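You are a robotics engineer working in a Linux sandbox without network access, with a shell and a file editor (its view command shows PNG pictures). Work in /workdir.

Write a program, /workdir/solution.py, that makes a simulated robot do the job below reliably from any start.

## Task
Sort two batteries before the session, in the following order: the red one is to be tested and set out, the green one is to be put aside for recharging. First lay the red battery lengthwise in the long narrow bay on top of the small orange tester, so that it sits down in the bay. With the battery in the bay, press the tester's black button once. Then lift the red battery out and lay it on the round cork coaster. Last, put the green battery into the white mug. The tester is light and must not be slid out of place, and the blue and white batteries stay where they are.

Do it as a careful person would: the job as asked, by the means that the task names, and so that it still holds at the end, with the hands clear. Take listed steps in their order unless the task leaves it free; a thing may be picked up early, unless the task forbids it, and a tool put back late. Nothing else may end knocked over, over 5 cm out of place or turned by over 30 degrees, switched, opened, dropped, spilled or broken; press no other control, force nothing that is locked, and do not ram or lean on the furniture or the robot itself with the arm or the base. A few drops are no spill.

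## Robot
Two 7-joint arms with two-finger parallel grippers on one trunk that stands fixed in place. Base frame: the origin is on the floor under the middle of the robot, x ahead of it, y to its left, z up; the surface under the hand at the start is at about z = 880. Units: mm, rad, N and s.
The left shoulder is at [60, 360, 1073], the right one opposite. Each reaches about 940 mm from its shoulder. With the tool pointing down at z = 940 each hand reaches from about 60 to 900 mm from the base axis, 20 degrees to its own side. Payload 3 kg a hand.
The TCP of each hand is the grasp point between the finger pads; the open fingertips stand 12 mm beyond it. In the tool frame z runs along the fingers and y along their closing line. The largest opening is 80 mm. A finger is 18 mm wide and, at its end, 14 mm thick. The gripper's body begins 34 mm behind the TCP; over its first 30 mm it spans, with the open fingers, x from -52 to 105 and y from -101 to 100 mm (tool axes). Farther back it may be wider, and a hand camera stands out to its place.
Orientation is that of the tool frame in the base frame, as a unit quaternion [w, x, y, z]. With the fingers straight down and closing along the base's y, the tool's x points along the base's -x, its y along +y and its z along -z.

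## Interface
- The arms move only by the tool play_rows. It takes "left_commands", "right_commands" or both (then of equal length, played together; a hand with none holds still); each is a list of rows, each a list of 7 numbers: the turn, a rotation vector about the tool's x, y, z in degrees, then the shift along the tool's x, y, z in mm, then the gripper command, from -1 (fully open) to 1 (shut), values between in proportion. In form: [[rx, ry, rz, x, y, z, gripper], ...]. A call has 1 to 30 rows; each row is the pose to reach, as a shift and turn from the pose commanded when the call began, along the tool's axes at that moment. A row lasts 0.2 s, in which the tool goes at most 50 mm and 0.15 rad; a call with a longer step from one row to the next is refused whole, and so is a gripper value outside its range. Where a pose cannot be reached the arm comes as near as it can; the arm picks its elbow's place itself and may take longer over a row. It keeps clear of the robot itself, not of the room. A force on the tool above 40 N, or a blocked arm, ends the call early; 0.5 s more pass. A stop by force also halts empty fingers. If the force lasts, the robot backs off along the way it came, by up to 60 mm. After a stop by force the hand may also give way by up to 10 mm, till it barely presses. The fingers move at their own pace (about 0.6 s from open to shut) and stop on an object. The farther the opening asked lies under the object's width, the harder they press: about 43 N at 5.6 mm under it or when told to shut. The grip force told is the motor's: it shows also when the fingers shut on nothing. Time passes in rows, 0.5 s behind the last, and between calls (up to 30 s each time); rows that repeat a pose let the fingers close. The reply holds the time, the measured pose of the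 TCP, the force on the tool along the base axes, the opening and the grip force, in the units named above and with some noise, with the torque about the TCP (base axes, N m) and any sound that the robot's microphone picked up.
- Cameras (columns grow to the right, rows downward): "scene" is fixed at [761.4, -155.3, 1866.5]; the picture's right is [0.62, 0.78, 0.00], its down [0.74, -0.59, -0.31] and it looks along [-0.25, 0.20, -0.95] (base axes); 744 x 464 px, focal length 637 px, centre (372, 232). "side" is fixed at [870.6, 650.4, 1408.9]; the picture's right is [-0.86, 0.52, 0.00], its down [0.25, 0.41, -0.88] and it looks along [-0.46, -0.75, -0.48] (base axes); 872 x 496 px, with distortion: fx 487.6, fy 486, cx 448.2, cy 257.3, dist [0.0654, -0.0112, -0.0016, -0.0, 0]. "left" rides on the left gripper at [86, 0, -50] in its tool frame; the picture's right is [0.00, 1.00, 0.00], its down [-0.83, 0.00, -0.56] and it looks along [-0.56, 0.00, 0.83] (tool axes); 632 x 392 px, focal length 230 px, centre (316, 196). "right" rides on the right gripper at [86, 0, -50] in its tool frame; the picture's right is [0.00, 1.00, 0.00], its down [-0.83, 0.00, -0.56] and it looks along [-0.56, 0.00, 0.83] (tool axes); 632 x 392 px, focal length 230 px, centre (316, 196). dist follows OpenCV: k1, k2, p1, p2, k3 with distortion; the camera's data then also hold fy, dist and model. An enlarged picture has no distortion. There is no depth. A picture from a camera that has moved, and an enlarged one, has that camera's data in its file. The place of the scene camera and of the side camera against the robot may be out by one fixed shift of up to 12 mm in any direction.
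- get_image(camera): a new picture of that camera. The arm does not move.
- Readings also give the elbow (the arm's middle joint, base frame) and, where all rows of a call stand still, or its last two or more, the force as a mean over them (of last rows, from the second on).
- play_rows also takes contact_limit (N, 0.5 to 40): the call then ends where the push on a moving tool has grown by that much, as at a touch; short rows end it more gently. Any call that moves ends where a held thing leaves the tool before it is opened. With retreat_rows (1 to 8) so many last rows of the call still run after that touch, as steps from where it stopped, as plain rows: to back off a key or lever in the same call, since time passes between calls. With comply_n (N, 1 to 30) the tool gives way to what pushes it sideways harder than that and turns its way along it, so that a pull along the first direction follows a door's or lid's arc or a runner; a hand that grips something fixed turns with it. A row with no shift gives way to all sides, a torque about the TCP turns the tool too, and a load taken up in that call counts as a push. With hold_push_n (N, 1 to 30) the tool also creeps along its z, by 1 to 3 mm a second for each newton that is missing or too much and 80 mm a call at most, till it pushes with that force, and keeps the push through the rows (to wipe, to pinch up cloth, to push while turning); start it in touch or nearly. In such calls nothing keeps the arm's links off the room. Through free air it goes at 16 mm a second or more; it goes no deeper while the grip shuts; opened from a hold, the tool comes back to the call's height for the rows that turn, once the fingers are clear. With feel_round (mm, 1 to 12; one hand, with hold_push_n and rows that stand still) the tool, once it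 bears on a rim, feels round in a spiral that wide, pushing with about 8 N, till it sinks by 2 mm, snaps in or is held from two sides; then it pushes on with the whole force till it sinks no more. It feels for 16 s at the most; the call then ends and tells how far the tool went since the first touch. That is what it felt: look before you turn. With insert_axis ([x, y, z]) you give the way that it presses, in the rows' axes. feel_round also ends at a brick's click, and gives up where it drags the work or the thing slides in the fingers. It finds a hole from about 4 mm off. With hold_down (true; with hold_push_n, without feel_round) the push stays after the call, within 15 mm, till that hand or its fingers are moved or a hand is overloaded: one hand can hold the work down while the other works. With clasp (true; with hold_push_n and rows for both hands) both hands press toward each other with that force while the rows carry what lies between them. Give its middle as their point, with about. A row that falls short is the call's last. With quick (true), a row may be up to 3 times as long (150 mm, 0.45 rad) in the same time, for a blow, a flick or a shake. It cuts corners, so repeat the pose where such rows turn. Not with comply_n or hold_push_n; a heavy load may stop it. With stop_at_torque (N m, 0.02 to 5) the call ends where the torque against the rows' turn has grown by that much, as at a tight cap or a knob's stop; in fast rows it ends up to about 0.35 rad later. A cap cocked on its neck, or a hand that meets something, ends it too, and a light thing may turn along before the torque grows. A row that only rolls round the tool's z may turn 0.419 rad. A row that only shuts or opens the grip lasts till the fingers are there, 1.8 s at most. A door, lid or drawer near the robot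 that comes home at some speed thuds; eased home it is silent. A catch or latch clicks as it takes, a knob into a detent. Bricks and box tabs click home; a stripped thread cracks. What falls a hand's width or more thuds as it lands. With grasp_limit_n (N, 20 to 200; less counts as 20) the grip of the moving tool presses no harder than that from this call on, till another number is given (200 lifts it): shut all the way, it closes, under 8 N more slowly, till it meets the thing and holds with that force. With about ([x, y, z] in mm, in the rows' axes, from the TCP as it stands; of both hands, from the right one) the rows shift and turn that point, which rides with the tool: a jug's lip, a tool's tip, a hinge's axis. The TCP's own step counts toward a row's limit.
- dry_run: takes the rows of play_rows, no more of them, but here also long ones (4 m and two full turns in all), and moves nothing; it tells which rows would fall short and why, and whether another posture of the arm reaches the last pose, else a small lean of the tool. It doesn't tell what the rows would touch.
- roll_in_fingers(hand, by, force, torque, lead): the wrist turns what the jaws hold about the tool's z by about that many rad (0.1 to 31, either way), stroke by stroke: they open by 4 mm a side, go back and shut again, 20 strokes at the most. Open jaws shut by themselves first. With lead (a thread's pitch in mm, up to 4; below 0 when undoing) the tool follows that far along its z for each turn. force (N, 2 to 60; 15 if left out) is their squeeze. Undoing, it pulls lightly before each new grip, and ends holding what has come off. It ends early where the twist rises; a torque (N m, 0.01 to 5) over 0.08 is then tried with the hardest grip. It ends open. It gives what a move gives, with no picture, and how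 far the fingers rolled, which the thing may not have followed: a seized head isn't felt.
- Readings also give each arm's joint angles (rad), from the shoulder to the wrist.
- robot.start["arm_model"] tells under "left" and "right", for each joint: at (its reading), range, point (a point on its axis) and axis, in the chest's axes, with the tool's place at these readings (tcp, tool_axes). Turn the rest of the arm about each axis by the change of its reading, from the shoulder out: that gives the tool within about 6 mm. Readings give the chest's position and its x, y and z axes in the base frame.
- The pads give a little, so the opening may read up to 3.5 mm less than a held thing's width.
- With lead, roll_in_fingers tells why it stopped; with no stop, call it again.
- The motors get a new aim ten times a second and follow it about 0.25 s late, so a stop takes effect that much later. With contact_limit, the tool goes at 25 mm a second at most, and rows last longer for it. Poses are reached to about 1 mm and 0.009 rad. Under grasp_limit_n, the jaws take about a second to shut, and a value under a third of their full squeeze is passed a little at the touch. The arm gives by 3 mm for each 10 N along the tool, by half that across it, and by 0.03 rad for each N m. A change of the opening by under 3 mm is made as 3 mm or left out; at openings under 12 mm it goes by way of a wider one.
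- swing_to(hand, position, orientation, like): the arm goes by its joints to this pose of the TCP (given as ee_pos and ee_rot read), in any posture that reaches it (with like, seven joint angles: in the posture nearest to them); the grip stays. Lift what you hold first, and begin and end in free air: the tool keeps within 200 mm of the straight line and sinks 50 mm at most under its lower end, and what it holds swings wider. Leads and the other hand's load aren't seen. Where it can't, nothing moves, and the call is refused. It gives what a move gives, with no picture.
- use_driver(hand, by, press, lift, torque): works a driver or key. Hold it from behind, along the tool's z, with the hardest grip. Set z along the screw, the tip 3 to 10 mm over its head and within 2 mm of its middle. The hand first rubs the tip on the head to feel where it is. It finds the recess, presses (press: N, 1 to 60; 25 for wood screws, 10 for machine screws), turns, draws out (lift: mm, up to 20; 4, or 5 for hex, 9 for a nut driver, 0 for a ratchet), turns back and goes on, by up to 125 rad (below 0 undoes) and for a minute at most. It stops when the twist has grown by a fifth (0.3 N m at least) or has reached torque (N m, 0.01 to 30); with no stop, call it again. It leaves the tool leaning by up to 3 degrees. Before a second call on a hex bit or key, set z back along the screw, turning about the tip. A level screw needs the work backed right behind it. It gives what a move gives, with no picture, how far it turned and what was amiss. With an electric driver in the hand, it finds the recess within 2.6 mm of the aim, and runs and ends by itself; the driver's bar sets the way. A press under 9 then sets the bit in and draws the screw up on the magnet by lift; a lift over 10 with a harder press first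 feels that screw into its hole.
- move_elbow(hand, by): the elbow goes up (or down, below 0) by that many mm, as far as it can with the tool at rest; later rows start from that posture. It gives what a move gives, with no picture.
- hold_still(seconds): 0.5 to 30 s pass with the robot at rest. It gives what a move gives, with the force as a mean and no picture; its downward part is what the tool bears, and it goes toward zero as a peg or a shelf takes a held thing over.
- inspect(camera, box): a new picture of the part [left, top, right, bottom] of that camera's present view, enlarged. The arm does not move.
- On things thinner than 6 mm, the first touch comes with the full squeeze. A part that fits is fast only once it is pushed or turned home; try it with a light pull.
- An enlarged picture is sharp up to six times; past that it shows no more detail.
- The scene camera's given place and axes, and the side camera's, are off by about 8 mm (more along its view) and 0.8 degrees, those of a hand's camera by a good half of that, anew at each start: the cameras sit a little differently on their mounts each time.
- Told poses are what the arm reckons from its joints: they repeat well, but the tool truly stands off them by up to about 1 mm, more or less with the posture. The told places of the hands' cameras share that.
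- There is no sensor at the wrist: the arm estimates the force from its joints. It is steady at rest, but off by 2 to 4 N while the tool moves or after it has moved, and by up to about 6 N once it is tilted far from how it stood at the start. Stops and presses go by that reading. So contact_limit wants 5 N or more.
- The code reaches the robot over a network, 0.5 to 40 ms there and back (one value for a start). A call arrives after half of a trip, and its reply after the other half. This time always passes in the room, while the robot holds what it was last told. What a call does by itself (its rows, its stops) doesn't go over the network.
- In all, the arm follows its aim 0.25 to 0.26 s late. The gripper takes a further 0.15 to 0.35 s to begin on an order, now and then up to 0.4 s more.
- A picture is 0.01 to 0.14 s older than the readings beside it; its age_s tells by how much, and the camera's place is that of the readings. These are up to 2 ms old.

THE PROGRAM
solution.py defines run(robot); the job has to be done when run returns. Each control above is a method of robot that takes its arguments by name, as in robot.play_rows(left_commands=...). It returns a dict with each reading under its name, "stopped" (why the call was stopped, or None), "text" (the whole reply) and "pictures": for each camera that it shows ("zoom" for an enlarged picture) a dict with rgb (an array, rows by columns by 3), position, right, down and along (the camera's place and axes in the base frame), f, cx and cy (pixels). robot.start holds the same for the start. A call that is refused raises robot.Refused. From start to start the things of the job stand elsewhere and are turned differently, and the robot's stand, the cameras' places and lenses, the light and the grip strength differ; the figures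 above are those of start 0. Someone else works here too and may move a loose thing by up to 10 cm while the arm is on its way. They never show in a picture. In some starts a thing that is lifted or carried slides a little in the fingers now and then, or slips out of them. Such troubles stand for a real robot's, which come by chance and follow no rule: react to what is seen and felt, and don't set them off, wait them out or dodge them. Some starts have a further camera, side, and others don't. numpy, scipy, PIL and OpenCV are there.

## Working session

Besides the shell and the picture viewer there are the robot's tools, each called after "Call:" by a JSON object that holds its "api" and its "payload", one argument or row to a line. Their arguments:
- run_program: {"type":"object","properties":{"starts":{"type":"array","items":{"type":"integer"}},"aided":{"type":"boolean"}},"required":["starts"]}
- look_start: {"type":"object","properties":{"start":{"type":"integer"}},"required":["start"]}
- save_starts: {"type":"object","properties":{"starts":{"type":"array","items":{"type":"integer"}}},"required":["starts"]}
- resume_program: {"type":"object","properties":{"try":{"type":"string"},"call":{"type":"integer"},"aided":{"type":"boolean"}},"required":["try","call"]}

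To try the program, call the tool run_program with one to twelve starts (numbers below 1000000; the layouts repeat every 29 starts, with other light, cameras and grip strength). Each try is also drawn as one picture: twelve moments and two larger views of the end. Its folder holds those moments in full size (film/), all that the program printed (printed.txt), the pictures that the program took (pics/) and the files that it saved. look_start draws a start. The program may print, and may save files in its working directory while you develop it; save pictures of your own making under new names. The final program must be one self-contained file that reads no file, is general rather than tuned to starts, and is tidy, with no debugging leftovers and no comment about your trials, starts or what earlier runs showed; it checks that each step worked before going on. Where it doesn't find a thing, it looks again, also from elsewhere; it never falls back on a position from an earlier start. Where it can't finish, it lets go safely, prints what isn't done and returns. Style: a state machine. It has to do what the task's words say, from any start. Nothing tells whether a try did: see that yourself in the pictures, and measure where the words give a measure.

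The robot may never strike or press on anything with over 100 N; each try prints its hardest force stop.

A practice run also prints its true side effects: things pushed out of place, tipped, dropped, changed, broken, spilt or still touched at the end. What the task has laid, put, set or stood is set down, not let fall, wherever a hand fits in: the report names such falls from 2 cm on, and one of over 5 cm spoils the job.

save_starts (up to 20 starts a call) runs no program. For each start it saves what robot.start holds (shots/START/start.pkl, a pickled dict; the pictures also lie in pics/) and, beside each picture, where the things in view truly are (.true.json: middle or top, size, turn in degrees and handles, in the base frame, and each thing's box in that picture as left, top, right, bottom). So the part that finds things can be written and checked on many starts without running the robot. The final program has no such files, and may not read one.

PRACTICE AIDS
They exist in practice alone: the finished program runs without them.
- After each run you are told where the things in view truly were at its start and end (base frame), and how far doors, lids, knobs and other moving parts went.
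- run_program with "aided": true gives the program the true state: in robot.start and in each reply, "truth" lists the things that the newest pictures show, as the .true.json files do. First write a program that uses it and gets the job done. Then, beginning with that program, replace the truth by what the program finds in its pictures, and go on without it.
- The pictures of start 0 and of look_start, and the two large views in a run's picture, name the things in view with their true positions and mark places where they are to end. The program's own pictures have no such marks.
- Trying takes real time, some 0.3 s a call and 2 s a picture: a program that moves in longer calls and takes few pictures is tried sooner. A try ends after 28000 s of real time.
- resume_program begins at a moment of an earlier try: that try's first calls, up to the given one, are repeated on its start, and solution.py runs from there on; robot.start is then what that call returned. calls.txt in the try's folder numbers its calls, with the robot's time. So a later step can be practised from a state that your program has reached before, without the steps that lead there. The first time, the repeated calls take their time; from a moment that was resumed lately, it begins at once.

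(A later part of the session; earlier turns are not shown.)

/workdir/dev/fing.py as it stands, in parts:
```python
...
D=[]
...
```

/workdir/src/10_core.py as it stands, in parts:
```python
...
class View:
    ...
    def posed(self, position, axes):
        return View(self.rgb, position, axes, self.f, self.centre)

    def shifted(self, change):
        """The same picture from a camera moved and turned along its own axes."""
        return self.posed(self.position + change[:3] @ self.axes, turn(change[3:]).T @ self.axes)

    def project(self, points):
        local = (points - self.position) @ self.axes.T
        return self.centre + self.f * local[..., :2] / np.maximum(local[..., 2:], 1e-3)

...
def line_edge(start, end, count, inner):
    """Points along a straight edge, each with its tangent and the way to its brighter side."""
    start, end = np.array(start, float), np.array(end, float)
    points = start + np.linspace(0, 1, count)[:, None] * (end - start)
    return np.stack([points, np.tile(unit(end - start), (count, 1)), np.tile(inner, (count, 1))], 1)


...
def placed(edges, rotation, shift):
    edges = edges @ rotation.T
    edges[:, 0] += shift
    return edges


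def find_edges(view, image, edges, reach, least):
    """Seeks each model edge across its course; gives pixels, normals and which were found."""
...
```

```bash
cd /workdir && ls -la . dev src runs && cat src/00_head.py src/10_core.py
```

```text
.:
total 40
drwxr-xr-x  8 agent agent 4096 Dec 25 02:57 .
drwxr-xr-x 22 root  root  4096 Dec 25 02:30 ..
drwxr-xr-x  2 agent agent 4096 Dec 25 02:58 dev
drwxr-xr-x  2 agent agent 4096 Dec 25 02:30 pics
drwxr-xr-x 13 agent agent 4096 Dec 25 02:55 runs
drwxr-xr-x 42 agent agent 4096 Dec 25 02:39 shots
-rw-r--r--  1 agent agent 4823 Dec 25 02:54 solution.py
drwxr-xr-x  2 agent agent 4096 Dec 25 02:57 src
drwxr-xr-x  3 agent agent 4096 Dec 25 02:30 start0

dev:
total 9772
drwxr-xr-x 2 agent agent    4096 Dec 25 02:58 .
drwxr-xr-x 8 agent agent    4096 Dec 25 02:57 ..
-rw-r--r-- 1 agent agent    2963 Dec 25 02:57 ba.py
-rw-r--r-- 1 agent agent    3165 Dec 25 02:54 base.py
-rw-r--r-- 1 agent agent    1989 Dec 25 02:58 cal.pkl
-rw-r--r-- 1 agent agent    2046 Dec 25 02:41 e1.py
-rw-r--r-- 1 agent agent    3358 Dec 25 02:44 e2.py
-rw-r--r-- 1 agent agent    2510 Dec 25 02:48 e3.py
-rw-r--r-- 1 agent agent    1658 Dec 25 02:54 e4.py
-rw-r--r-- 1 agent agent    1512 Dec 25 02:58 fing.py
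-rw-r--r-- 1 agent agent  904181 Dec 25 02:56 m.png
-rw-r--r-- 1 agent agent 1171765 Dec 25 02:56 m2.png
-rw-r--r-- 1 agent agent 4926480 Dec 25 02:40 m_a.png
-rw-r--r-- 1 agent agent 2940467 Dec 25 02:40 m_b.png
-rw-r--r-- 1 agent agent     404 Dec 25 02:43 mont.py
-rw-r--r-- 1 agent agent     529 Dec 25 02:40 summ.py
-rw-r--r-- 1 agent agent     675 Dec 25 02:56 util.py

runs:
total 52
drwxr-xr-x 13 agent agent 4096 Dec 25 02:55 .
drwxr-xr-x  8 agent agent 4096 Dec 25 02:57 ..
drwxr-xr-x  4 agent agent 4096 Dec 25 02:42 003_start0
drwxr-xr-x  4 agent agent 4096 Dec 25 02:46 004_start0
drwxr-xr-x  4 agent agent 4096 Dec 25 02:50 005_start0
drwxr-xr-x  4 agent agent 4096 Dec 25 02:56 006_start1
drwxr-xr-x  4 agent agent 4096 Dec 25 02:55 006_start13
drwxr-xr-x  4 agent agent 4096 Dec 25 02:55 006_start2
drwxr-xr-x  4 agent agent 4096 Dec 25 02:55 006_start3
drwxr-xr-x  4 agent agent 4096 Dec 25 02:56 006_start4
drwxr-xr-x  4 agent agent 4096 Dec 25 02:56 006_start5
drwxr-xr-x  4 agent agent 4096 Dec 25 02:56 006_start8
drwxr-xr-x  4 agent agent 4096 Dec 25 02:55 006_start9

src:
total 20
drwxr-xr-x 2 agent agent 4096 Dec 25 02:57 .
drwxr-xr-x 8 agent agent 4096 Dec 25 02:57 ..
-rw-r--r-- 1 agent agent  139 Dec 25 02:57 00_head.py
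-rw-r--r-- 1 agent agent 5398 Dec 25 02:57 10_core.py
import cv2
import numpy as np
from scipy.optimize import least_squares
from scipy.spatial.transform import Rotation
EX, EY, EZ = np.eye(3)
# ---------------------------------------------------------------- geometry

def turn(vector):
    return Rotation.from_rotvec(vector).as_matrix()


def spin(angle):
    return turn([0.0, 0.0, angle])


def unit(vector):
    return vector / np.linalg.norm(vector)


def heading(yaw, pitch=0.0):
    return np.array([np.cos(yaw) * np.cos(pitch), np.sin(yaw) * np.cos(pitch), np.sin(pitch)])


def wrap(angle):
    return (angle + np.pi) % (2 * np.pi) - np.pi


class View:
    """A picture and the pinhole camera that took it (axes: rows right, down, along)."""

    def __init__(self, rgb, position, axes, f, centre):
        self.rgb, self.position, self.axes, self.f, self.centre = rgb, position, axes, f, centre

    @classmethod
    def of(cls, picture):
        axes = np.array([picture["right"], picture["down"], picture["along"]], float)
        return cls(np.asarray(picture["rgb"], np.float32), np.array(picture["position"], float),
                   axes, picture["f"], np.array([picture["cx"], picture["cy"]]) - 0.5)

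    def posed(self, position, axes):
        return View(self.rgb, position, axes, self.f, self.centre)

    def shifted(self, change):
        """The same picture from a camera moved and turned along its own axes."""
        return self.posed(self.position + change[:3] @ self.axes, turn(change[3:]).T @ self.axes)

    def project(self, points):
        local = (points - self.position) @ self.axes.T
        return self.centre + self.f * local[..., :2] / np.maximum(local[..., 2:], 1e-3)

    def inside(self, pixels, margin=0):
        height, width = self.rgb.shape[:2]
        return np.all((pixels >= margin) & (pixels <= [width - 1 - margin, height - 1 - margin]), -1)

    def scale(self, point):
        """Pixels to the millimetre at this point."""
        return self.f / max((point - self.position) @ self.axes[2], 1.0)


def sample(image, pixels):
    pixels = np.clip(pixels, -1e4, 1e4).astype(np.float32)
    return cv2.remap(image, pixels[..., 0], pixels[..., 1], cv2.INTER_LINEAR,
                     borderMode=cv2.BORDER_REPLICATE)


def line_edge(start, end, count, inner):
    """Points along a straight edge, each with its tangent and the way to its brighter side."""
    start, end = np.array(start, float), np.array(end, float)
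    points = start + np.linspace(0, 1, count)[:, None] * (end - start)
    return np.stack([points, np.tile(unit(end - start), (count, 1)), np.tile(inner, (count, 1))], 1)


def ring_edge(centre, radius, angles, sign, first=EX, second=EY):
    """As line_edge for a circle; sign is 1 where the outside is brighter."""
    cos, sin = np.cos(angles)[:, None], np.sin(angles)[:, None]
    out = cos * first + sin * second
    return np.stack([centre + radius * out, cos * second - sin * first, sign * out], 1)


def placed(edges, rotation, shift):
    edges = edges @ rotation.T
    edges[:, 0] += shift
    return edges


def find_edges(view, image, edges, reach, least):
    """Seeks each model edge across its course; gives pixels, normals and which were found."""
    pixels = view.project(edges[:, 0])
    along = view.project(edges[:, 0] + 0.1 * edges[:, 1]) - pixels
    normals = along[:, ::-1] * [1, -1] / (np.linalg.norm(along, axis=1, keepdims=True) + 1e-9)
    bright = view.project(edges[:, 0] + 0.1 * edges[:, 2]) - pixels
    normals *= np.where((normals * bright).sum(1, keepdims=True) < 0, -1, 1)
    steps = np.arange(-np.ceil(reach) - 3, np.ceil(reach) + 4)
    profile = sample(image, pixels[:, None] + steps[None, :, None] * normals[:, None])
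    rise = profile[:, 4:] - profile[:, :-4]
    best = 1 + np.argmax(rise[:, 1:-1] * (1 - 0.3 * (steps[3:-3] / steps[-1]) ** 2), 1)
    before, top, after = (rise[np.arange(len(best)), best + k] for k in (-1, 0, 1))
    offset = steps[2:-2][best] + np.clip(
        0.5 * (after - before) / np.maximum(2 * top - before - after, 1e-9), -0.5, 0.5)
    found = (top > least) & (top >= np.maximum(before, after)) & view.inside(pixels, 4)
    return pixels + offset[:, None] * normals, normals, found


def fit_edges(model, guess, spread, reaches, prior=None):
    """Fits parameters so that model edges lie on picture edges.

    model(parameters) lists (view, image, edges, least step); spread is how far each parameter
    may be expected off the prior, reaches how far to seek in each round (pixels). Gives the
    parameters and, for each entry of the list, which of its edge points agree.
    """
    guess, spread = np.array(guess, float), np.array(spread, float)
    prior = guess.copy() if prior is None else np.array(prior, float)

    def misses(parameters):
        return [((view.project(edges[:, 0]) - pixels) * normals).sum(1)
                for (view, _, edges, _), (pixels, normals, _) in zip(model(parameters), seen)]

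    def cost(step):
        parameters = prior + step * spread
        off = np.concatenate([miss[entry[2]] for miss, entry in zip(misses(parameters), seen)])
        return np.concatenate([np.sign(off) * soft * np.sqrt(np.log1p((off / soft) ** 2)), step])

    for reach in reaches:
        seen = [find_edges(view, image, edges, reach, least) for view, image, edges, least in model(guess)]
        soft = max(0.8, reach / 4)
        guess = prior + spread * least_squares(cost, (guess - prior) / spread + 1e-3, max_nfev=8).x
    return guess, [entry[2] & (abs(miss) < 1.8) for miss, entry in zip(misses(guess), seen)]
```

```bash
cd /workdir && cat dev/util.py dev/base.py dev/fing.py dev/ba.py
```

```text
import pickle,numpy as np,cv2,glob
from scipy.spatial.transform import Rotation as Rot
def quat2R(q): return Rot.from_quat([q[1],q[2],q[3],q[0]]).as_matrix()
def load(p): return pickle.load(open(p+'/log.pkl','rb'))
def pic(r): return list(r['pictures'].values())[0]
def proj(c,P):
    d=np.array(P,float)-c['position']; z=d@c['along']
    return np.stack([c['cx']+c['f']*(d@c['right'])/z,c['cy']+c['f']*(d@c['down'])/z],-1)
def ortho(c,cen,half,res):
    xs=np.arange(-half,half,res); X,Y=np.meshgrid(xs,xs,indexing='ij')
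    P=np.stack([X+cen[0],Y+cen[1],0*X+cen[2]],-1); u=(proj(c,P)-0.5).astype(np.float32)
    return cv2.remap(c['rgb'],u[...,0],u[...,1],cv2.INTER_CUBIC)
import numpy as np, pickle, cv2
from scipy.spatial.transform import Rotation as Rot
def quat2R(q): return Rot.from_quat([q[1],q[2],q[3],q[0]]).as_matrix()
DOWN=np.diag([-1.,1.,-1.])
def down(yaw): return Rot.from_euler('z',yaw).as_matrix()@DOWN
class H:
    def __init__(s,robot):
        s.r=robot; s.last=robot.start; s.g={'left':-1,'right':-1}; s.log=[]
        s.cmd={h:s.pose(h) for h in ('left','right')}
    def pose(s,h): return np.array(s.last[h+'_ee_pos']),quat2R(s.last[h+'_ee_rot'])
    def keep(s,tag,rep):
        if 'left_ee_pos' in rep: s.last=rep
        s.log.append((tag,rep)); return rep
    def move(s,h,p,R=None,g=None,step=40,hold=0,tag='move',**kw):
        p0,R0=s.cmd[h]
        if R is None: R=R0
        if g is not None: s.g[h]=g
        d=R0.T@(np.array(p)-p0); w=Rot.from_matrix(R0.T@R).as_rotvec()
        n=int(max(1,np.ceil(np.linalg.norm(d)/step),np.ceil(np.linalg.norm(w)/0.13)))
        rows=[[*np.degrees(w*k/n),*(d*k/n),s.g[h]] for k in range(1,n+1)]
        rows+= [rows[-1]]*hold
        rows=[[float(x) for x in r] for r in rows]
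        rep=s.keep(tag,s.r.play_rows(**{h+'_commands':rows},**kw))
        p1,R1=s.pose(h)
        s.cmd[h]=(np.array(p,float),R) if not rep['stopped'] else (p1,R)
        if 'heard' in rep: print('HEARD',rep['heard'])
        print(tag,h,'t',rep['time_s'],'err',np.round(p1-p,1),np.round(Rot.from_matrix(R1@R.T).as_rotvec(),4),'F',rep[h+'_contact_force'],'w',rep[h+'_width'],rep[h+'_grip_force'],rep['stopped'],list(rep.get('pictures',{})))
        return rep
    def pic(s,c,tag='pic'): return s.keep(tag,s.r.get_image(camera=c))
    def zoom(s,c,box,tag='zoom'): return s.keep(tag,s.r.inspect(camera=c,box=[int(b) for b in box]))
    def save(s): pickle.dump(s.log,open('log.pkl','wb'))
def proj(c,P):
    d=np.array(P)-c['position']; z=d@c['along']
    return np.array([c['cx']+c['f']*(d@c['right'])/z,c['cy']+c['f']*(d@c['down'])/z]).T
def truth(robot,name):
    return [t for t in robot.start['truth'] if t['name']==name]
def grip(w): return 1-w/40
def fine(h,s,p,R,n=3,tol=0.3,**kw):
    for i in range(n):
        h.move(s,p,R,tag='fine',**kw)
        if np.linalg.norm(h.pose(s)[0]-p)<tol: break
def zoomat(h,cam,P,half,tag):
    c=h.pic(cam,tag+'_full')['pictures'][cam]; u=proj(c,P); H_,W_=c['rgb'].shape[:2]
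    a=half; b=half*H_/W_
    x=np.clip(u[0],a,W_-a); y=np.clip(u[1],b,H_-b)
    r=h.zoom(cam,[x-a,y-b,x+a,y+b],tag)
    print('   ',tag,[(t['name'][-6:],t.get('centre'),t.get('yaw'),t.get('tilt',t.get('now'))) for t in h.log[-2][1].get('truth',[]) if 'batt' in t['name'] and 'centre' in t and t['centre'][0]<900])
def wrap(a): return (a+np.pi/2)%np.pi-np.pi/2
CAMP=np.array([86.5,0,-50.]); CAMR=np.array([[0,1,0],[-.8266,0,-.5628],[-.5628,0,.8266]])
def hz(h,L,P,half,tag):
    p,R=h.pose(L); d=CAMR@(R.T@(np.array(P)-p)-CAMP); u=np.array([316,196])+229.8*d[:2]/d[2]
    a=half; b=half*392/632
    x=np.clip(u[0],a,632-a); y=np.clip(u[1],b,392-b)
    r=h.zoom(L,[x-a,y-b,x+a,y+b],tag); r['state']={k:v for k,v in h.last.items() if k.startswith(L)}; r['hand']=L
def hp(h,L,tag):
    r=h.pic(L,tag); r['state']={k:v for k,v in h.last.items() if k.startswith(L)}; r['hand']=L
import sys; sys.path.insert(0,'/workdir/dev')
from util import *
exec(open('/workdir/src/00_head.py').read()); exec(open('/workdir/src/10_core.py').read())
cal=pickle.load(open('/workdir/dev/cal.pkl','rb'))
MP=np.array([86.2,0,-50.1]); MA=np.array([[0,1,0],[-.8269,0,-.5624],[-.5624,0,.8269]])
D=[]
for (s,h),q in cal.items():
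    log=load(f'/workdir/runs/006_start{s}')
    rs=[r for t,r in log if t=='fingers' and r['hand']==h]
    # told mount of this start
    P=[quat2R(r['state'][h+'_ee_rot']).T@(pic(r)['position']-r['state'][h+'_ee_pos']) for t,r in log if r.get('hand')==h]
    D.append(dict(s=s,h=h,q=q[:6],mp=np.mean(P,0),w=[r['state'][h+'_width'] for r in rs],vs=[View.of(pic(r)) for r in rs]))
    if __name__=='__main__': print(s,h,np.mean(P,0).round(2),np.std(P,0).round(2))
if __name__=='__main__':
  d=D[0]; v=d['vs'][2].posed(d['mp'],MA).shifted(d['q'])
  def bp(u,x):
    u=(np.array(u)+.5)/3.5-.5+[120,90]; r=np.r_[(u-v.centre)/v.f,1]@v.axes; t=(x-v.position[0])/r[0]; p=v.position+t*r; p[1]=abs(p[1])-7.05; return p.round(1)
  for n,u,x in [('A0',(1075,182),9),('A1',(1132,486),9),('B0',(1107,495),9),('B1',(1062,678),-9),('Cin',(880,184),9),('Din',(893,674),-9),('F0',(1170,182),9),('F1',(1250,488),9),('G0',(1284,491),9),('G1',(1400,620),9),('H0',(1060,692),-9),('H1',(1260,985),-9),
     ('lA0',(415,184),9),('lA1',(376,490),9),('lB0',(404,495),9),('lB1',(435,680),-9),('lF0',(318,188),9),('lF1',(260,495),9),('lG0',(226,496),9),('lG1',(0,770),9),('lH1',(240,1025),-9)]: print(n,bp(u,x))
import sys; sys.path.insert(0,'/workdir/dev')
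from util import *
exec(open('/workdir/src/00_head.py').read()); exec(open('/workdir/src/10_core.py').read())
def notorange(rgb):
    b=cv2.GaussianBlur(rgb,(0,0),0.8); return -(b[...,0]-b[...,1])/(b[...,0]+b[...,1]+10)
def tmodel(m):
    sx,sy,sr,sz,l0,l1,l2,l3,lz=m
    E=[ring_edge(np.array([a*sx,b*sy,sz]),sr,np.linspace(0,6.283,16,endpoint=False),-1) for a in(1,-1) for b in(1,-1)]
    E+=[line_edge([l0,l2+2,lz],[l0,l3-2,lz],14,EX),line_edge([l1,l2+2,lz],[l1,l3-2,lz],14,-EX),line_edge([l0+2,l2,lz],[l1-2,l2,lz],8,EY),line_edge([l0+2,l3,lz],[l1-2,l3,lz],8,-EY)]
    return np.concatenate(E)
m0=np.array([31.5,43.75,2,0.4,5.8,26,-43,11,0.2])
sets=[]
for s in (1,2,3,4,5,8,9,13):
    log=load(f'/workdir/runs/006_start{s}')
    for h in('left','right'):
        rs=[r for t,r in log if t=='tester' and r['hand']==h]
        T=np.array([x for x in rs[0]['truth'] if x['name']=="battery tester's bay"][0]['top'])+[0,-30,8]
        vs=[View.of(pic(r)) for r in rs]; ims=[notorange(v.rgb) for v in vs]
        def model(q,m=m0): return [(v.shifted(q[:6]),im,placed(tmodel(m),spin(q[9]),T+q[6:9]),0.05) for v,im in zip(vs,ims)]
        best=None
        for g in ([0,0,0],[4,0,0],[-4,0,0],[0,4,0],[0,-4,0],[0,0,5],[0,0,-5]):
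            q,ok=fit_edges(model,np.r_[g,np.zeros(7)],[4,4,4,.008,.008,.008,.5,.5,.05,.003],[30,20,10,5,3],prior=np.zeros(10))
            sc=np.mean([o.mean() for o in ok])
            if best is None or sc>best[0]: best=(sc,q,ok)
            if sc>0.75: break
        sc,q,ok=best
        print(s,h,q[:3].round(2),np.degrees(q[3:6]).round(2),q[6:9].round(2),np.degrees(q[9]).round(2),[round(float(o.mean()),2) for o in ok])
        sets.append(dict(s=s,h=h,vs=vs,ims=ims,T=T,q=q))
# joint: model + cameras, with a small free offset per view (kinematic error)
m=m0.copy()
for it in range(3):
    obs=[]
    for S in sets:
        q=S['q']; S['obs']=[find_edges(v.shifted(q[:6]),im,placed(tmodel(m),spin(q[9]),S['T']+q[6:9]),5,0.05) for v,im in zip(S['vs'],S['ims'])]
    def res(S,q,d,m):
        E=tmodel(m); out=[]
        for v,(px,n,f),dd in zip(S['vs'],S['obs'],d):
            r=((v.shifted(q[:6]).project(placed(E,spin(q[9]),S['T']+q[6:9]+dd)[:,0])-px)*n).sum(1)[f]
            out.append(np.sign(r)*np.sqrt(np.log1p((r/.7)**2)))
        return np.concatenate(out+[d.ravel()/0.1,q/np.array([4,4,4,.008,.008,.008,.3,.3,.02,.001])])
    for S in sets:
        n=len(S['vs']); x=least_squares(lambda x:res(S,x[:10],x[10:].reshape(n,3),m),np.r_[S['q'],np.zeros(3*n)],x_scale='jac').x
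        S['q']=x[:10]; S['d']=x[10:].reshape(n,3)
    m=least_squares(lambda m:np.concatenate([res(S,S['q'],S['d'],m) for S in sets]),m).x
    print(m.round(2))
for S in sets:
    q=S['q']; print(S['s'],S['h'],q[:3].round(2),np.degrees(q[3:6]).round(2),q[6:9].round(2),np.degrees(q[9]).round(2),S['d'].std(0).round(2))
pickle.dump({(S['s'],S['h']):S['q'] for S in sets},open('/workdir/dev/cal.pkl','wb'))
```

View /workdir/start0/pics/000_scene.png

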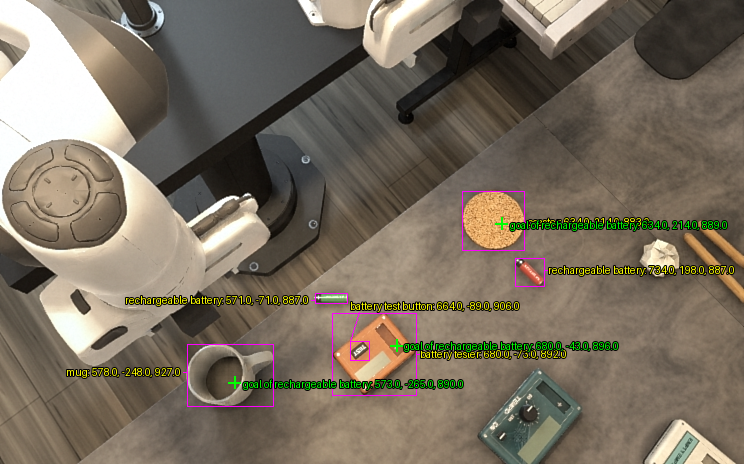

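```bash
cd /workdir && cat dev/e4.py && python dev/fing.py | head -20 && python - <<'E'
import sys; sys.path.insert(0,'/workdir/dev')
from fing import *
ims=[]
for d in D[:8:2]:
    ims.append(np.concatenate([v.rgb for v in d['vs']],1))
    print(d['s'],d['h'],d['q'].round(3),d['w'],[ (v.f,v.centre) for v in d['vs']])
cv2.imwrite('dev/m.png',np.concatenate(ims,0)[...,::-1].astype(np.uint8))
E
```

```text
def run(robot):
    h=H(robot)
    bay=np.array(truth(robot,"battery tester's bay")[0]['top']); T=bay+[0,-30,8]
    bats=[t for t in truth(robot,'rechargeable battery') if t['centre'][0]<900]
    red=max(bats,key=lambda t:t['centre'][1]); green=min(bats,key=lambda t:t['centre'][1])
    m=truth(robot,'mug')[0]; a=np.radians(m['yaw']); mug=np.array(m['centre'])-19*np.array([np.cos(a),np.sin(a),0])
    co=np.array(truth(robot,'coaster')[0]['centre'])
    try:
      h.move('right',[450,-450,1200],down(0))
      for L,sg in (('left',1),('right',-1)):
        h.move(L,[600,sg*100,1130],down(0),g=-1,hold=2)
        hp(h,L,'survey')
        for w in (80,50,14):
            h.move(L,h.cmd[L][0],g=grip(w),hold=3)
            p,R=h.pose(L); hz(h,L,p+R@[0,0,-5],190 if w>60 else 140,'fingers')
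        h.move(L,h.cmd[L][0],g=-1,hold=3)
        for yaw,ht in ((0.9,100),(0,100),(-1.57,100),(-2.6,100),(-1.57,45),(-0.3,45)):
            if ht<90 and np.linalg.norm((mug-T)[:2])<190: continue
            h.move(L,T+[0,0,ht],down(sg*yaw),hold=2)
            hz(h,L,T,130 if ht>90 else 170,'tester')
        h.move(L,T+[0,0,130],down(0))
        b=red if sg>0 else green; P=np.array(b['centre'])
        h.move(L,P+[-30,0,130],down(0),hold=1); hp(h,L,'batfull'); hz(h,L,P,70,'bat')
        if sg>0:
            h.move(L,co+[-30,0,130],down(0),hold=1); hp(h,L,'coaster')
        else:
            h.move(L,mug+[-20,0,200],down(0),hold=1); hp(h,L,'mug'); hz(h,L,mug+[0,0,40],130,'mugz')
            h.move(L,mug+[0,0,100],down(0),hold=1); hz(h,L,mug+[0,0,48],200,'mugz')
        h.move(L,[450,sg*450,1200],down(0))
      h.pic('scene','scene')
    finally: h.save()
1 left [ 8.633e+01  3.000e-02 -5.018e+01] [0.28 0.26 0.12]
1 right [ 8.644e+01 -1.000e-02 -5.035e+01] [0.2  0.3  0.16]
2 left [ 86.15   0.25 -49.9 ] [0.36 0.23 0.21]
2 right [ 86.36   0.3  -50.17] [0.28 0.16 0.13]
3 left [ 85.98  -0.28 -49.93] [0.24 0.37 0.2 ]
3 right [ 8.586e+01 -6.000e-02 -5.017e+01] [0.29 0.28 0.19]
4 left [ 8.654e+01  3.000e-02 -5.003e+01] [0.21 0.35 0.19]
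4 right [ 86.45  -0.19 -50.2 ] [0.25 0.36 0.12]
5 left [ 86.28   0.43 -49.94] [0.29 0.36 0.11]
5 right [ 86.6    0.17 -50.32] [0.3  0.18 0.12]
8 left [ 85.99  -0.38 -50.  ] [0.19 0.45 0.15]
8 right [ 8.575e+01  4.000e-02 -5.028e+01] [0.35 0.32 0.2 ]
9 left [ 8.648e+01  7.000e-02 -4.994e+01] [0.23 0.3  0.13]
9 right [ 86.47  -0.43 -50.32] [0.21 0.43 0.1 ]
13 left [ 86.47  -0.13 -50.09] [0.26 0.2  0.11]
13 right [ 86.32  -0.33 -50.33] [0.19 0.33 0.11]
A0 [9.  9.4 9.5]
A1 [ 9.   9.  -5.7]
B0 [ 9.   7.9 -6. ]
B1 [-9.   8.2 -5.4]
1 left [-3.455e+00 -2.624e+00  2.213e+00  6.000e-03  6.000e-03  3.000e-03] [80.0, 50.0, 14.1] [(381.7, array([315.5,  65.9])), (517.7, array([315.5, -50.1])), (517.7, array([315.5, -50.1]))]
2 left [-9.057e+00  1.071e+00 -6.484e+00 -2.000e-03  8.000e-03 -1.000e-03] [80.1, 49.9, 14.1] [(381.7, array([315.5,  65.9])), (517.7, array([315.5, -50.1])), (517.7, array([315.5, -50.1]))]
3 left [-1.428  0.818 -1.406  0.003  0.004  0.005] [79.9, 50.0, 14.1] [(381.7, array([315.5,  65.9])), (517.7, array([315.5, -50.1])), (517.7, array([315.5, -50.1]))]
4 left [-2.643e+00 -2.455e+00  7.089e+00 -4.000e-03 -1.000e-03  3.000e-03] [80.1, 50.0, 14.0] [(381.7, array([315.5,  65.9])), (517.7, array([315.5, -50.1])), (517.7, array([315.5, -50.1]))]
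```

View /workdir/dev/m.png

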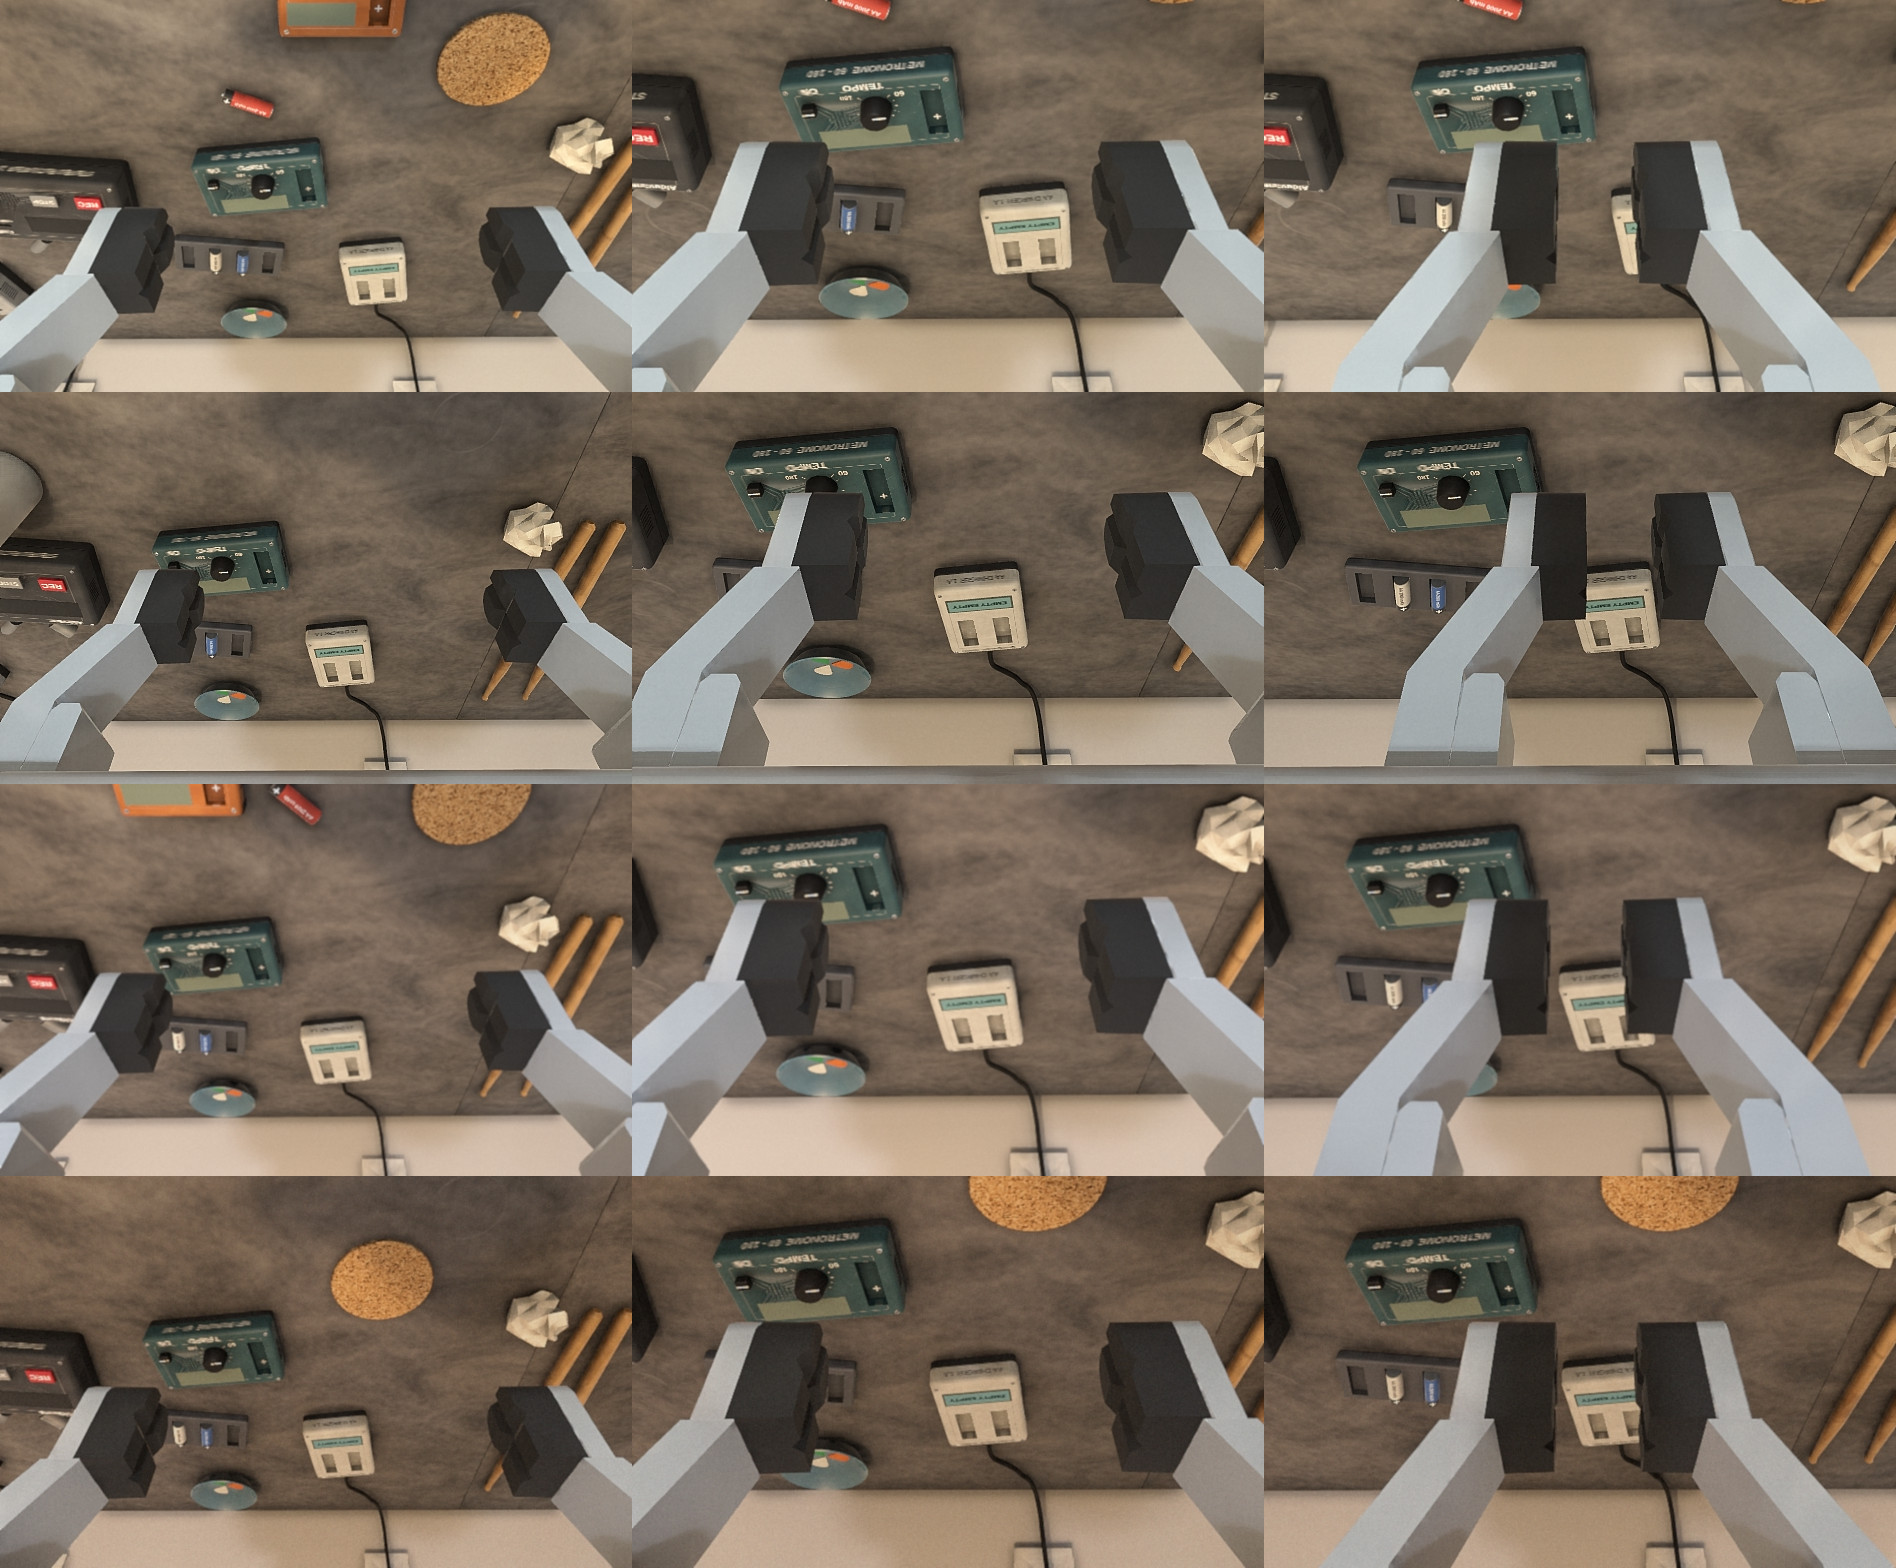

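```bash
cd /workdir && cat > dev/fing2.py <<'E'
import sys; sys.path.insert(0,'/workdir/dev')
from fing import *
def lum(rgb): return np.log(cv2.GaussianBlur(rgb[...,2],(0,0),0.8)+12)
# each line: start, end, count, bright direction, free directions
L0={
'A':([9,9.4,7.5],[9,9.1,-4.0],10,[0,1,0]),
'B':([7,7.9,-5.9],[-7.5,8.2,-5.5],10,[0,1,0]),
'C':([9,1.5,9.4],[9,8,9.4],6,[0,0,1]),
'T':([9,10.3,9.4],[9,13.0,9.4],4,[0,0,-1]),
'D':([-9,1.5,-5.2],[-9,7,-5.2],6,[0,0,-1]),
'F':([9,14.2,7.5],[9,14.2,-4],10,[0,-1,0]),
'G':([9,16.2,-6.9],[9,24,-19],12,[0,-1,0]),
'H':([-9,8.8,-7.5],[-9,14.4,-17.4],10,[0,1,0]),
}
free={'A':[1],'B':[1],'C':[2],'T':[2],'D':[2],'F':[1],'G':[1],'H':[1]}
def fmodel(L,w):
    E=np.concatenate([line_edge(a,b,n,np.array(d,float)) for a,b,n,d in L.values()])
    E=placed(E,np.eye(3),[0,w/2,0])
    return np.concatenate([E,E*[1,-1,1]])
def withm(m):
    L={}
    for i,(k,(a,b,n,d)) in enumerate(L0.items()):
        a=np.array(a,float);b=np.array(b,float); j=free[k][0]
        a[j]+=m[2*i]; b[j]+=m[2*i+1]
        dx=m[16+i]; a[0]+=dx; b[0]+=dx
        L[k]=(a,b,n,d)
    return L
if __name__=='__main__':
  for d in D: d['ims']=[lum(v.rgb) for v in d['vs']]; d['q2']=d['q'].copy()
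  m=np.zeros(24)
  SP=np.array([.3,.3,.3,.002,.002,.002])
  for it,reach in enumerate([8,5,4,3]):
    for d in D: d['obs']=[find_edges(v.posed(d['mp'],MA).shifted(d['q2']),im,fmodel(withm(m),w),reach,0.12) for v,im,w in zip(d['vs'],d['ims'],d['w'])]
    def res(d,q,m):
        out=[]; L=withm(m)
        for v,w,(px,n,f) in zip(d['vs'],d['w'],d['obs']):
            r=((v.posed(d['mp'],MA).shifted(q).project(fmodel(L,w)[:,0])-px)*n).sum(1)[f]
            out.append(np.sign(r)*np.sqrt(np.log1p((r/.7)**2)))
        return np.concatenate(out+[(q-d['q'])/SP*3])
    m=least_squares(lambda m:np.concatenate([res(d,d['q2'],m) for d in D]+[m/1.0]),m+1e-3).x
    for d in D: d['q2']=least_squares(lambda q:res(d,q,m),d['q2'],x_scale='jac').x
  L=withm(m)
  for k,v in L.items(): print(k,v[0].round(2),v[1].round(2))
  names=np.concatenate([[k]*v[2] for k,v in L.items()]*2)
  R={k:[] for k in L}
  for d in D:
    print(d['s'],d['h'],(d['q2']-d['q'])[:3].round(2),np.degrees((d['q2']-d['q'])[3:]).round(2))
    for v,w,(px,n,f) in zip(d['vs'],d['w'],d['obs']):
        r=((v.posed(d['mp'],MA).shifted(d['q2']).project(fmodel(L,w)[:,0])-px)*n).sum(1)
        for k in L: R[k].append(np.where(f,r,np.nan)[names==k])
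  for k in L:
    r=np.array(R[k]); print(k,'found',np.mean(np.isfinite(r)).round(2),'mad',np.nanmedian(abs(r)).round(2),np.nanmedian(r,0).round(1))
  pickle.dump(L,open('/workdir/dev/fL.pkl','wb'))
E
python dev/fing2.py
```

```text
A [9.09 9.34 7.5 ] [ 9.09  9.36 -4.  ]
B [-1.11  7.99 -5.9 ] [-15.61   8.33  -5.5 ]
C [ 6.73  1.5  11.3 ] [ 6.73  8.   11.43]
T [ 7.96 10.3  10.67] [ 7.96 13.   10.65]
D [-8.69  1.5  -5.35] [-8.69  7.   -5.49]
F [ 9.22 14.26  7.5 ] [ 9.22 14.33 -4.  ]
G [ 9.83 15.86 -6.9 ] [  9.83  23.6  -19.  ]
H [-9.04  8.91 -7.5 ] [ -9.04  14.18 -17.4 ]
1 left [ 0.08 -0.13 -0.07] [ 0.01 -0.01 -0.07]
1 right [ 0.11  0.27 -0.12] [-0.05 -0.02 -0.11]
2 left [-0.06  0.07 -0.3 ] [-0.04 -0.05 -0.01]
2 right [-0.26 -0.16  0.36] [ 0.08 -0.06  0.05]
3 left [ 0.25 -0.23 -0.17] [ 0.04  0.06 -0.05]
3 right [ 0.03 -0.22 -0.64] [-0.05 -0.   -0.  ]
4 left [-0.06  0.07  0.15] [ 0.01 -0.02 -0.  ]
4 right [ 0.18  0.18 -0.15] [-0.05  0.   -0.01]
5 left [-0.29 -0.06  0.16] [ 0.05 -0.03 -0.01]
5 right [0.01 0.14 0.09] [-0.01 -0.04 -0.1 ]
8 left [ 0.4  -0.34  0.03] [ 0.06  0.04 -0.09]
8 right [-0.08 -0.56  0.27] [0.15 0.01 0.03]
9 left [-0.05  0.15  0.33] [0.02 0.01 0.05]
9 right [ 0.32  0.22 -0.36] [-0.1   0.03 -0.12]
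13 left [0.01 0.04 0.09] [-0.01  0.01 -0.05]
13 right [ 0.26 -0.18  0.19] [ 0.03  0.05 -0.03]
A found 0.98 mad 0.22 [ 0.1  0.  -0.   0.   0.   0.   0.   0.1  0.   0.1  0.1  0.1  0.1  0.
  0.   0.   0.   0.   0.   0.1]
B found 0.61 mad 0.29 [-0.1 -0.1 -0.1  0.   0.1  0.3 -2.1 -1.  -2.3  2.7  0.   0.1  0.   0.1
  0.  -0.  -2.2 -1.6  2.4  1.5]
C found 0.95 mad 0.22 [ 0.   0.1  0.   0.  -0.  -0.   0.   0.   0.1 -0.  -0.1 -0. ]
T found 0.97 mad 0.27 [ 0.2 -0.2 -0.1  0.   0.2 -0.   0.1  0.2]
D found 0.92 mad 0.18 [ 0.  -0.  -0.1  0.   0.   0.   0.1  0.1  0.1  0.1  0.1  0. ]
F found 0.96 mad 0.23 [-0.1  0.  -0.1  0.  -0.  -0.1 -0.1  0.  -0.   0.   0.1 -0.1 -0.   0.
  0.1 -0.  -0.  -0.1  0.   0. ]
G found 0.6 mad 0.22 [-0.2 -0.1 -0.1  0.   0.1  0.1  0.1  0.1  0.1  0.1 -0.1 -0.1 -0.2 -0.2
  0.   0.1  0.   0.1  0.1  0.1  0.  -0.  -0.1 -0.2]
H found 0.48 mad 0.2 [-0.   0.1  0.   0.   0.1  0.2 -0.2 -0.  -0.   0.  -0.1 -0.   0.   0.
  0.   0.1 -0.1 -0.   0.   0.5]
```

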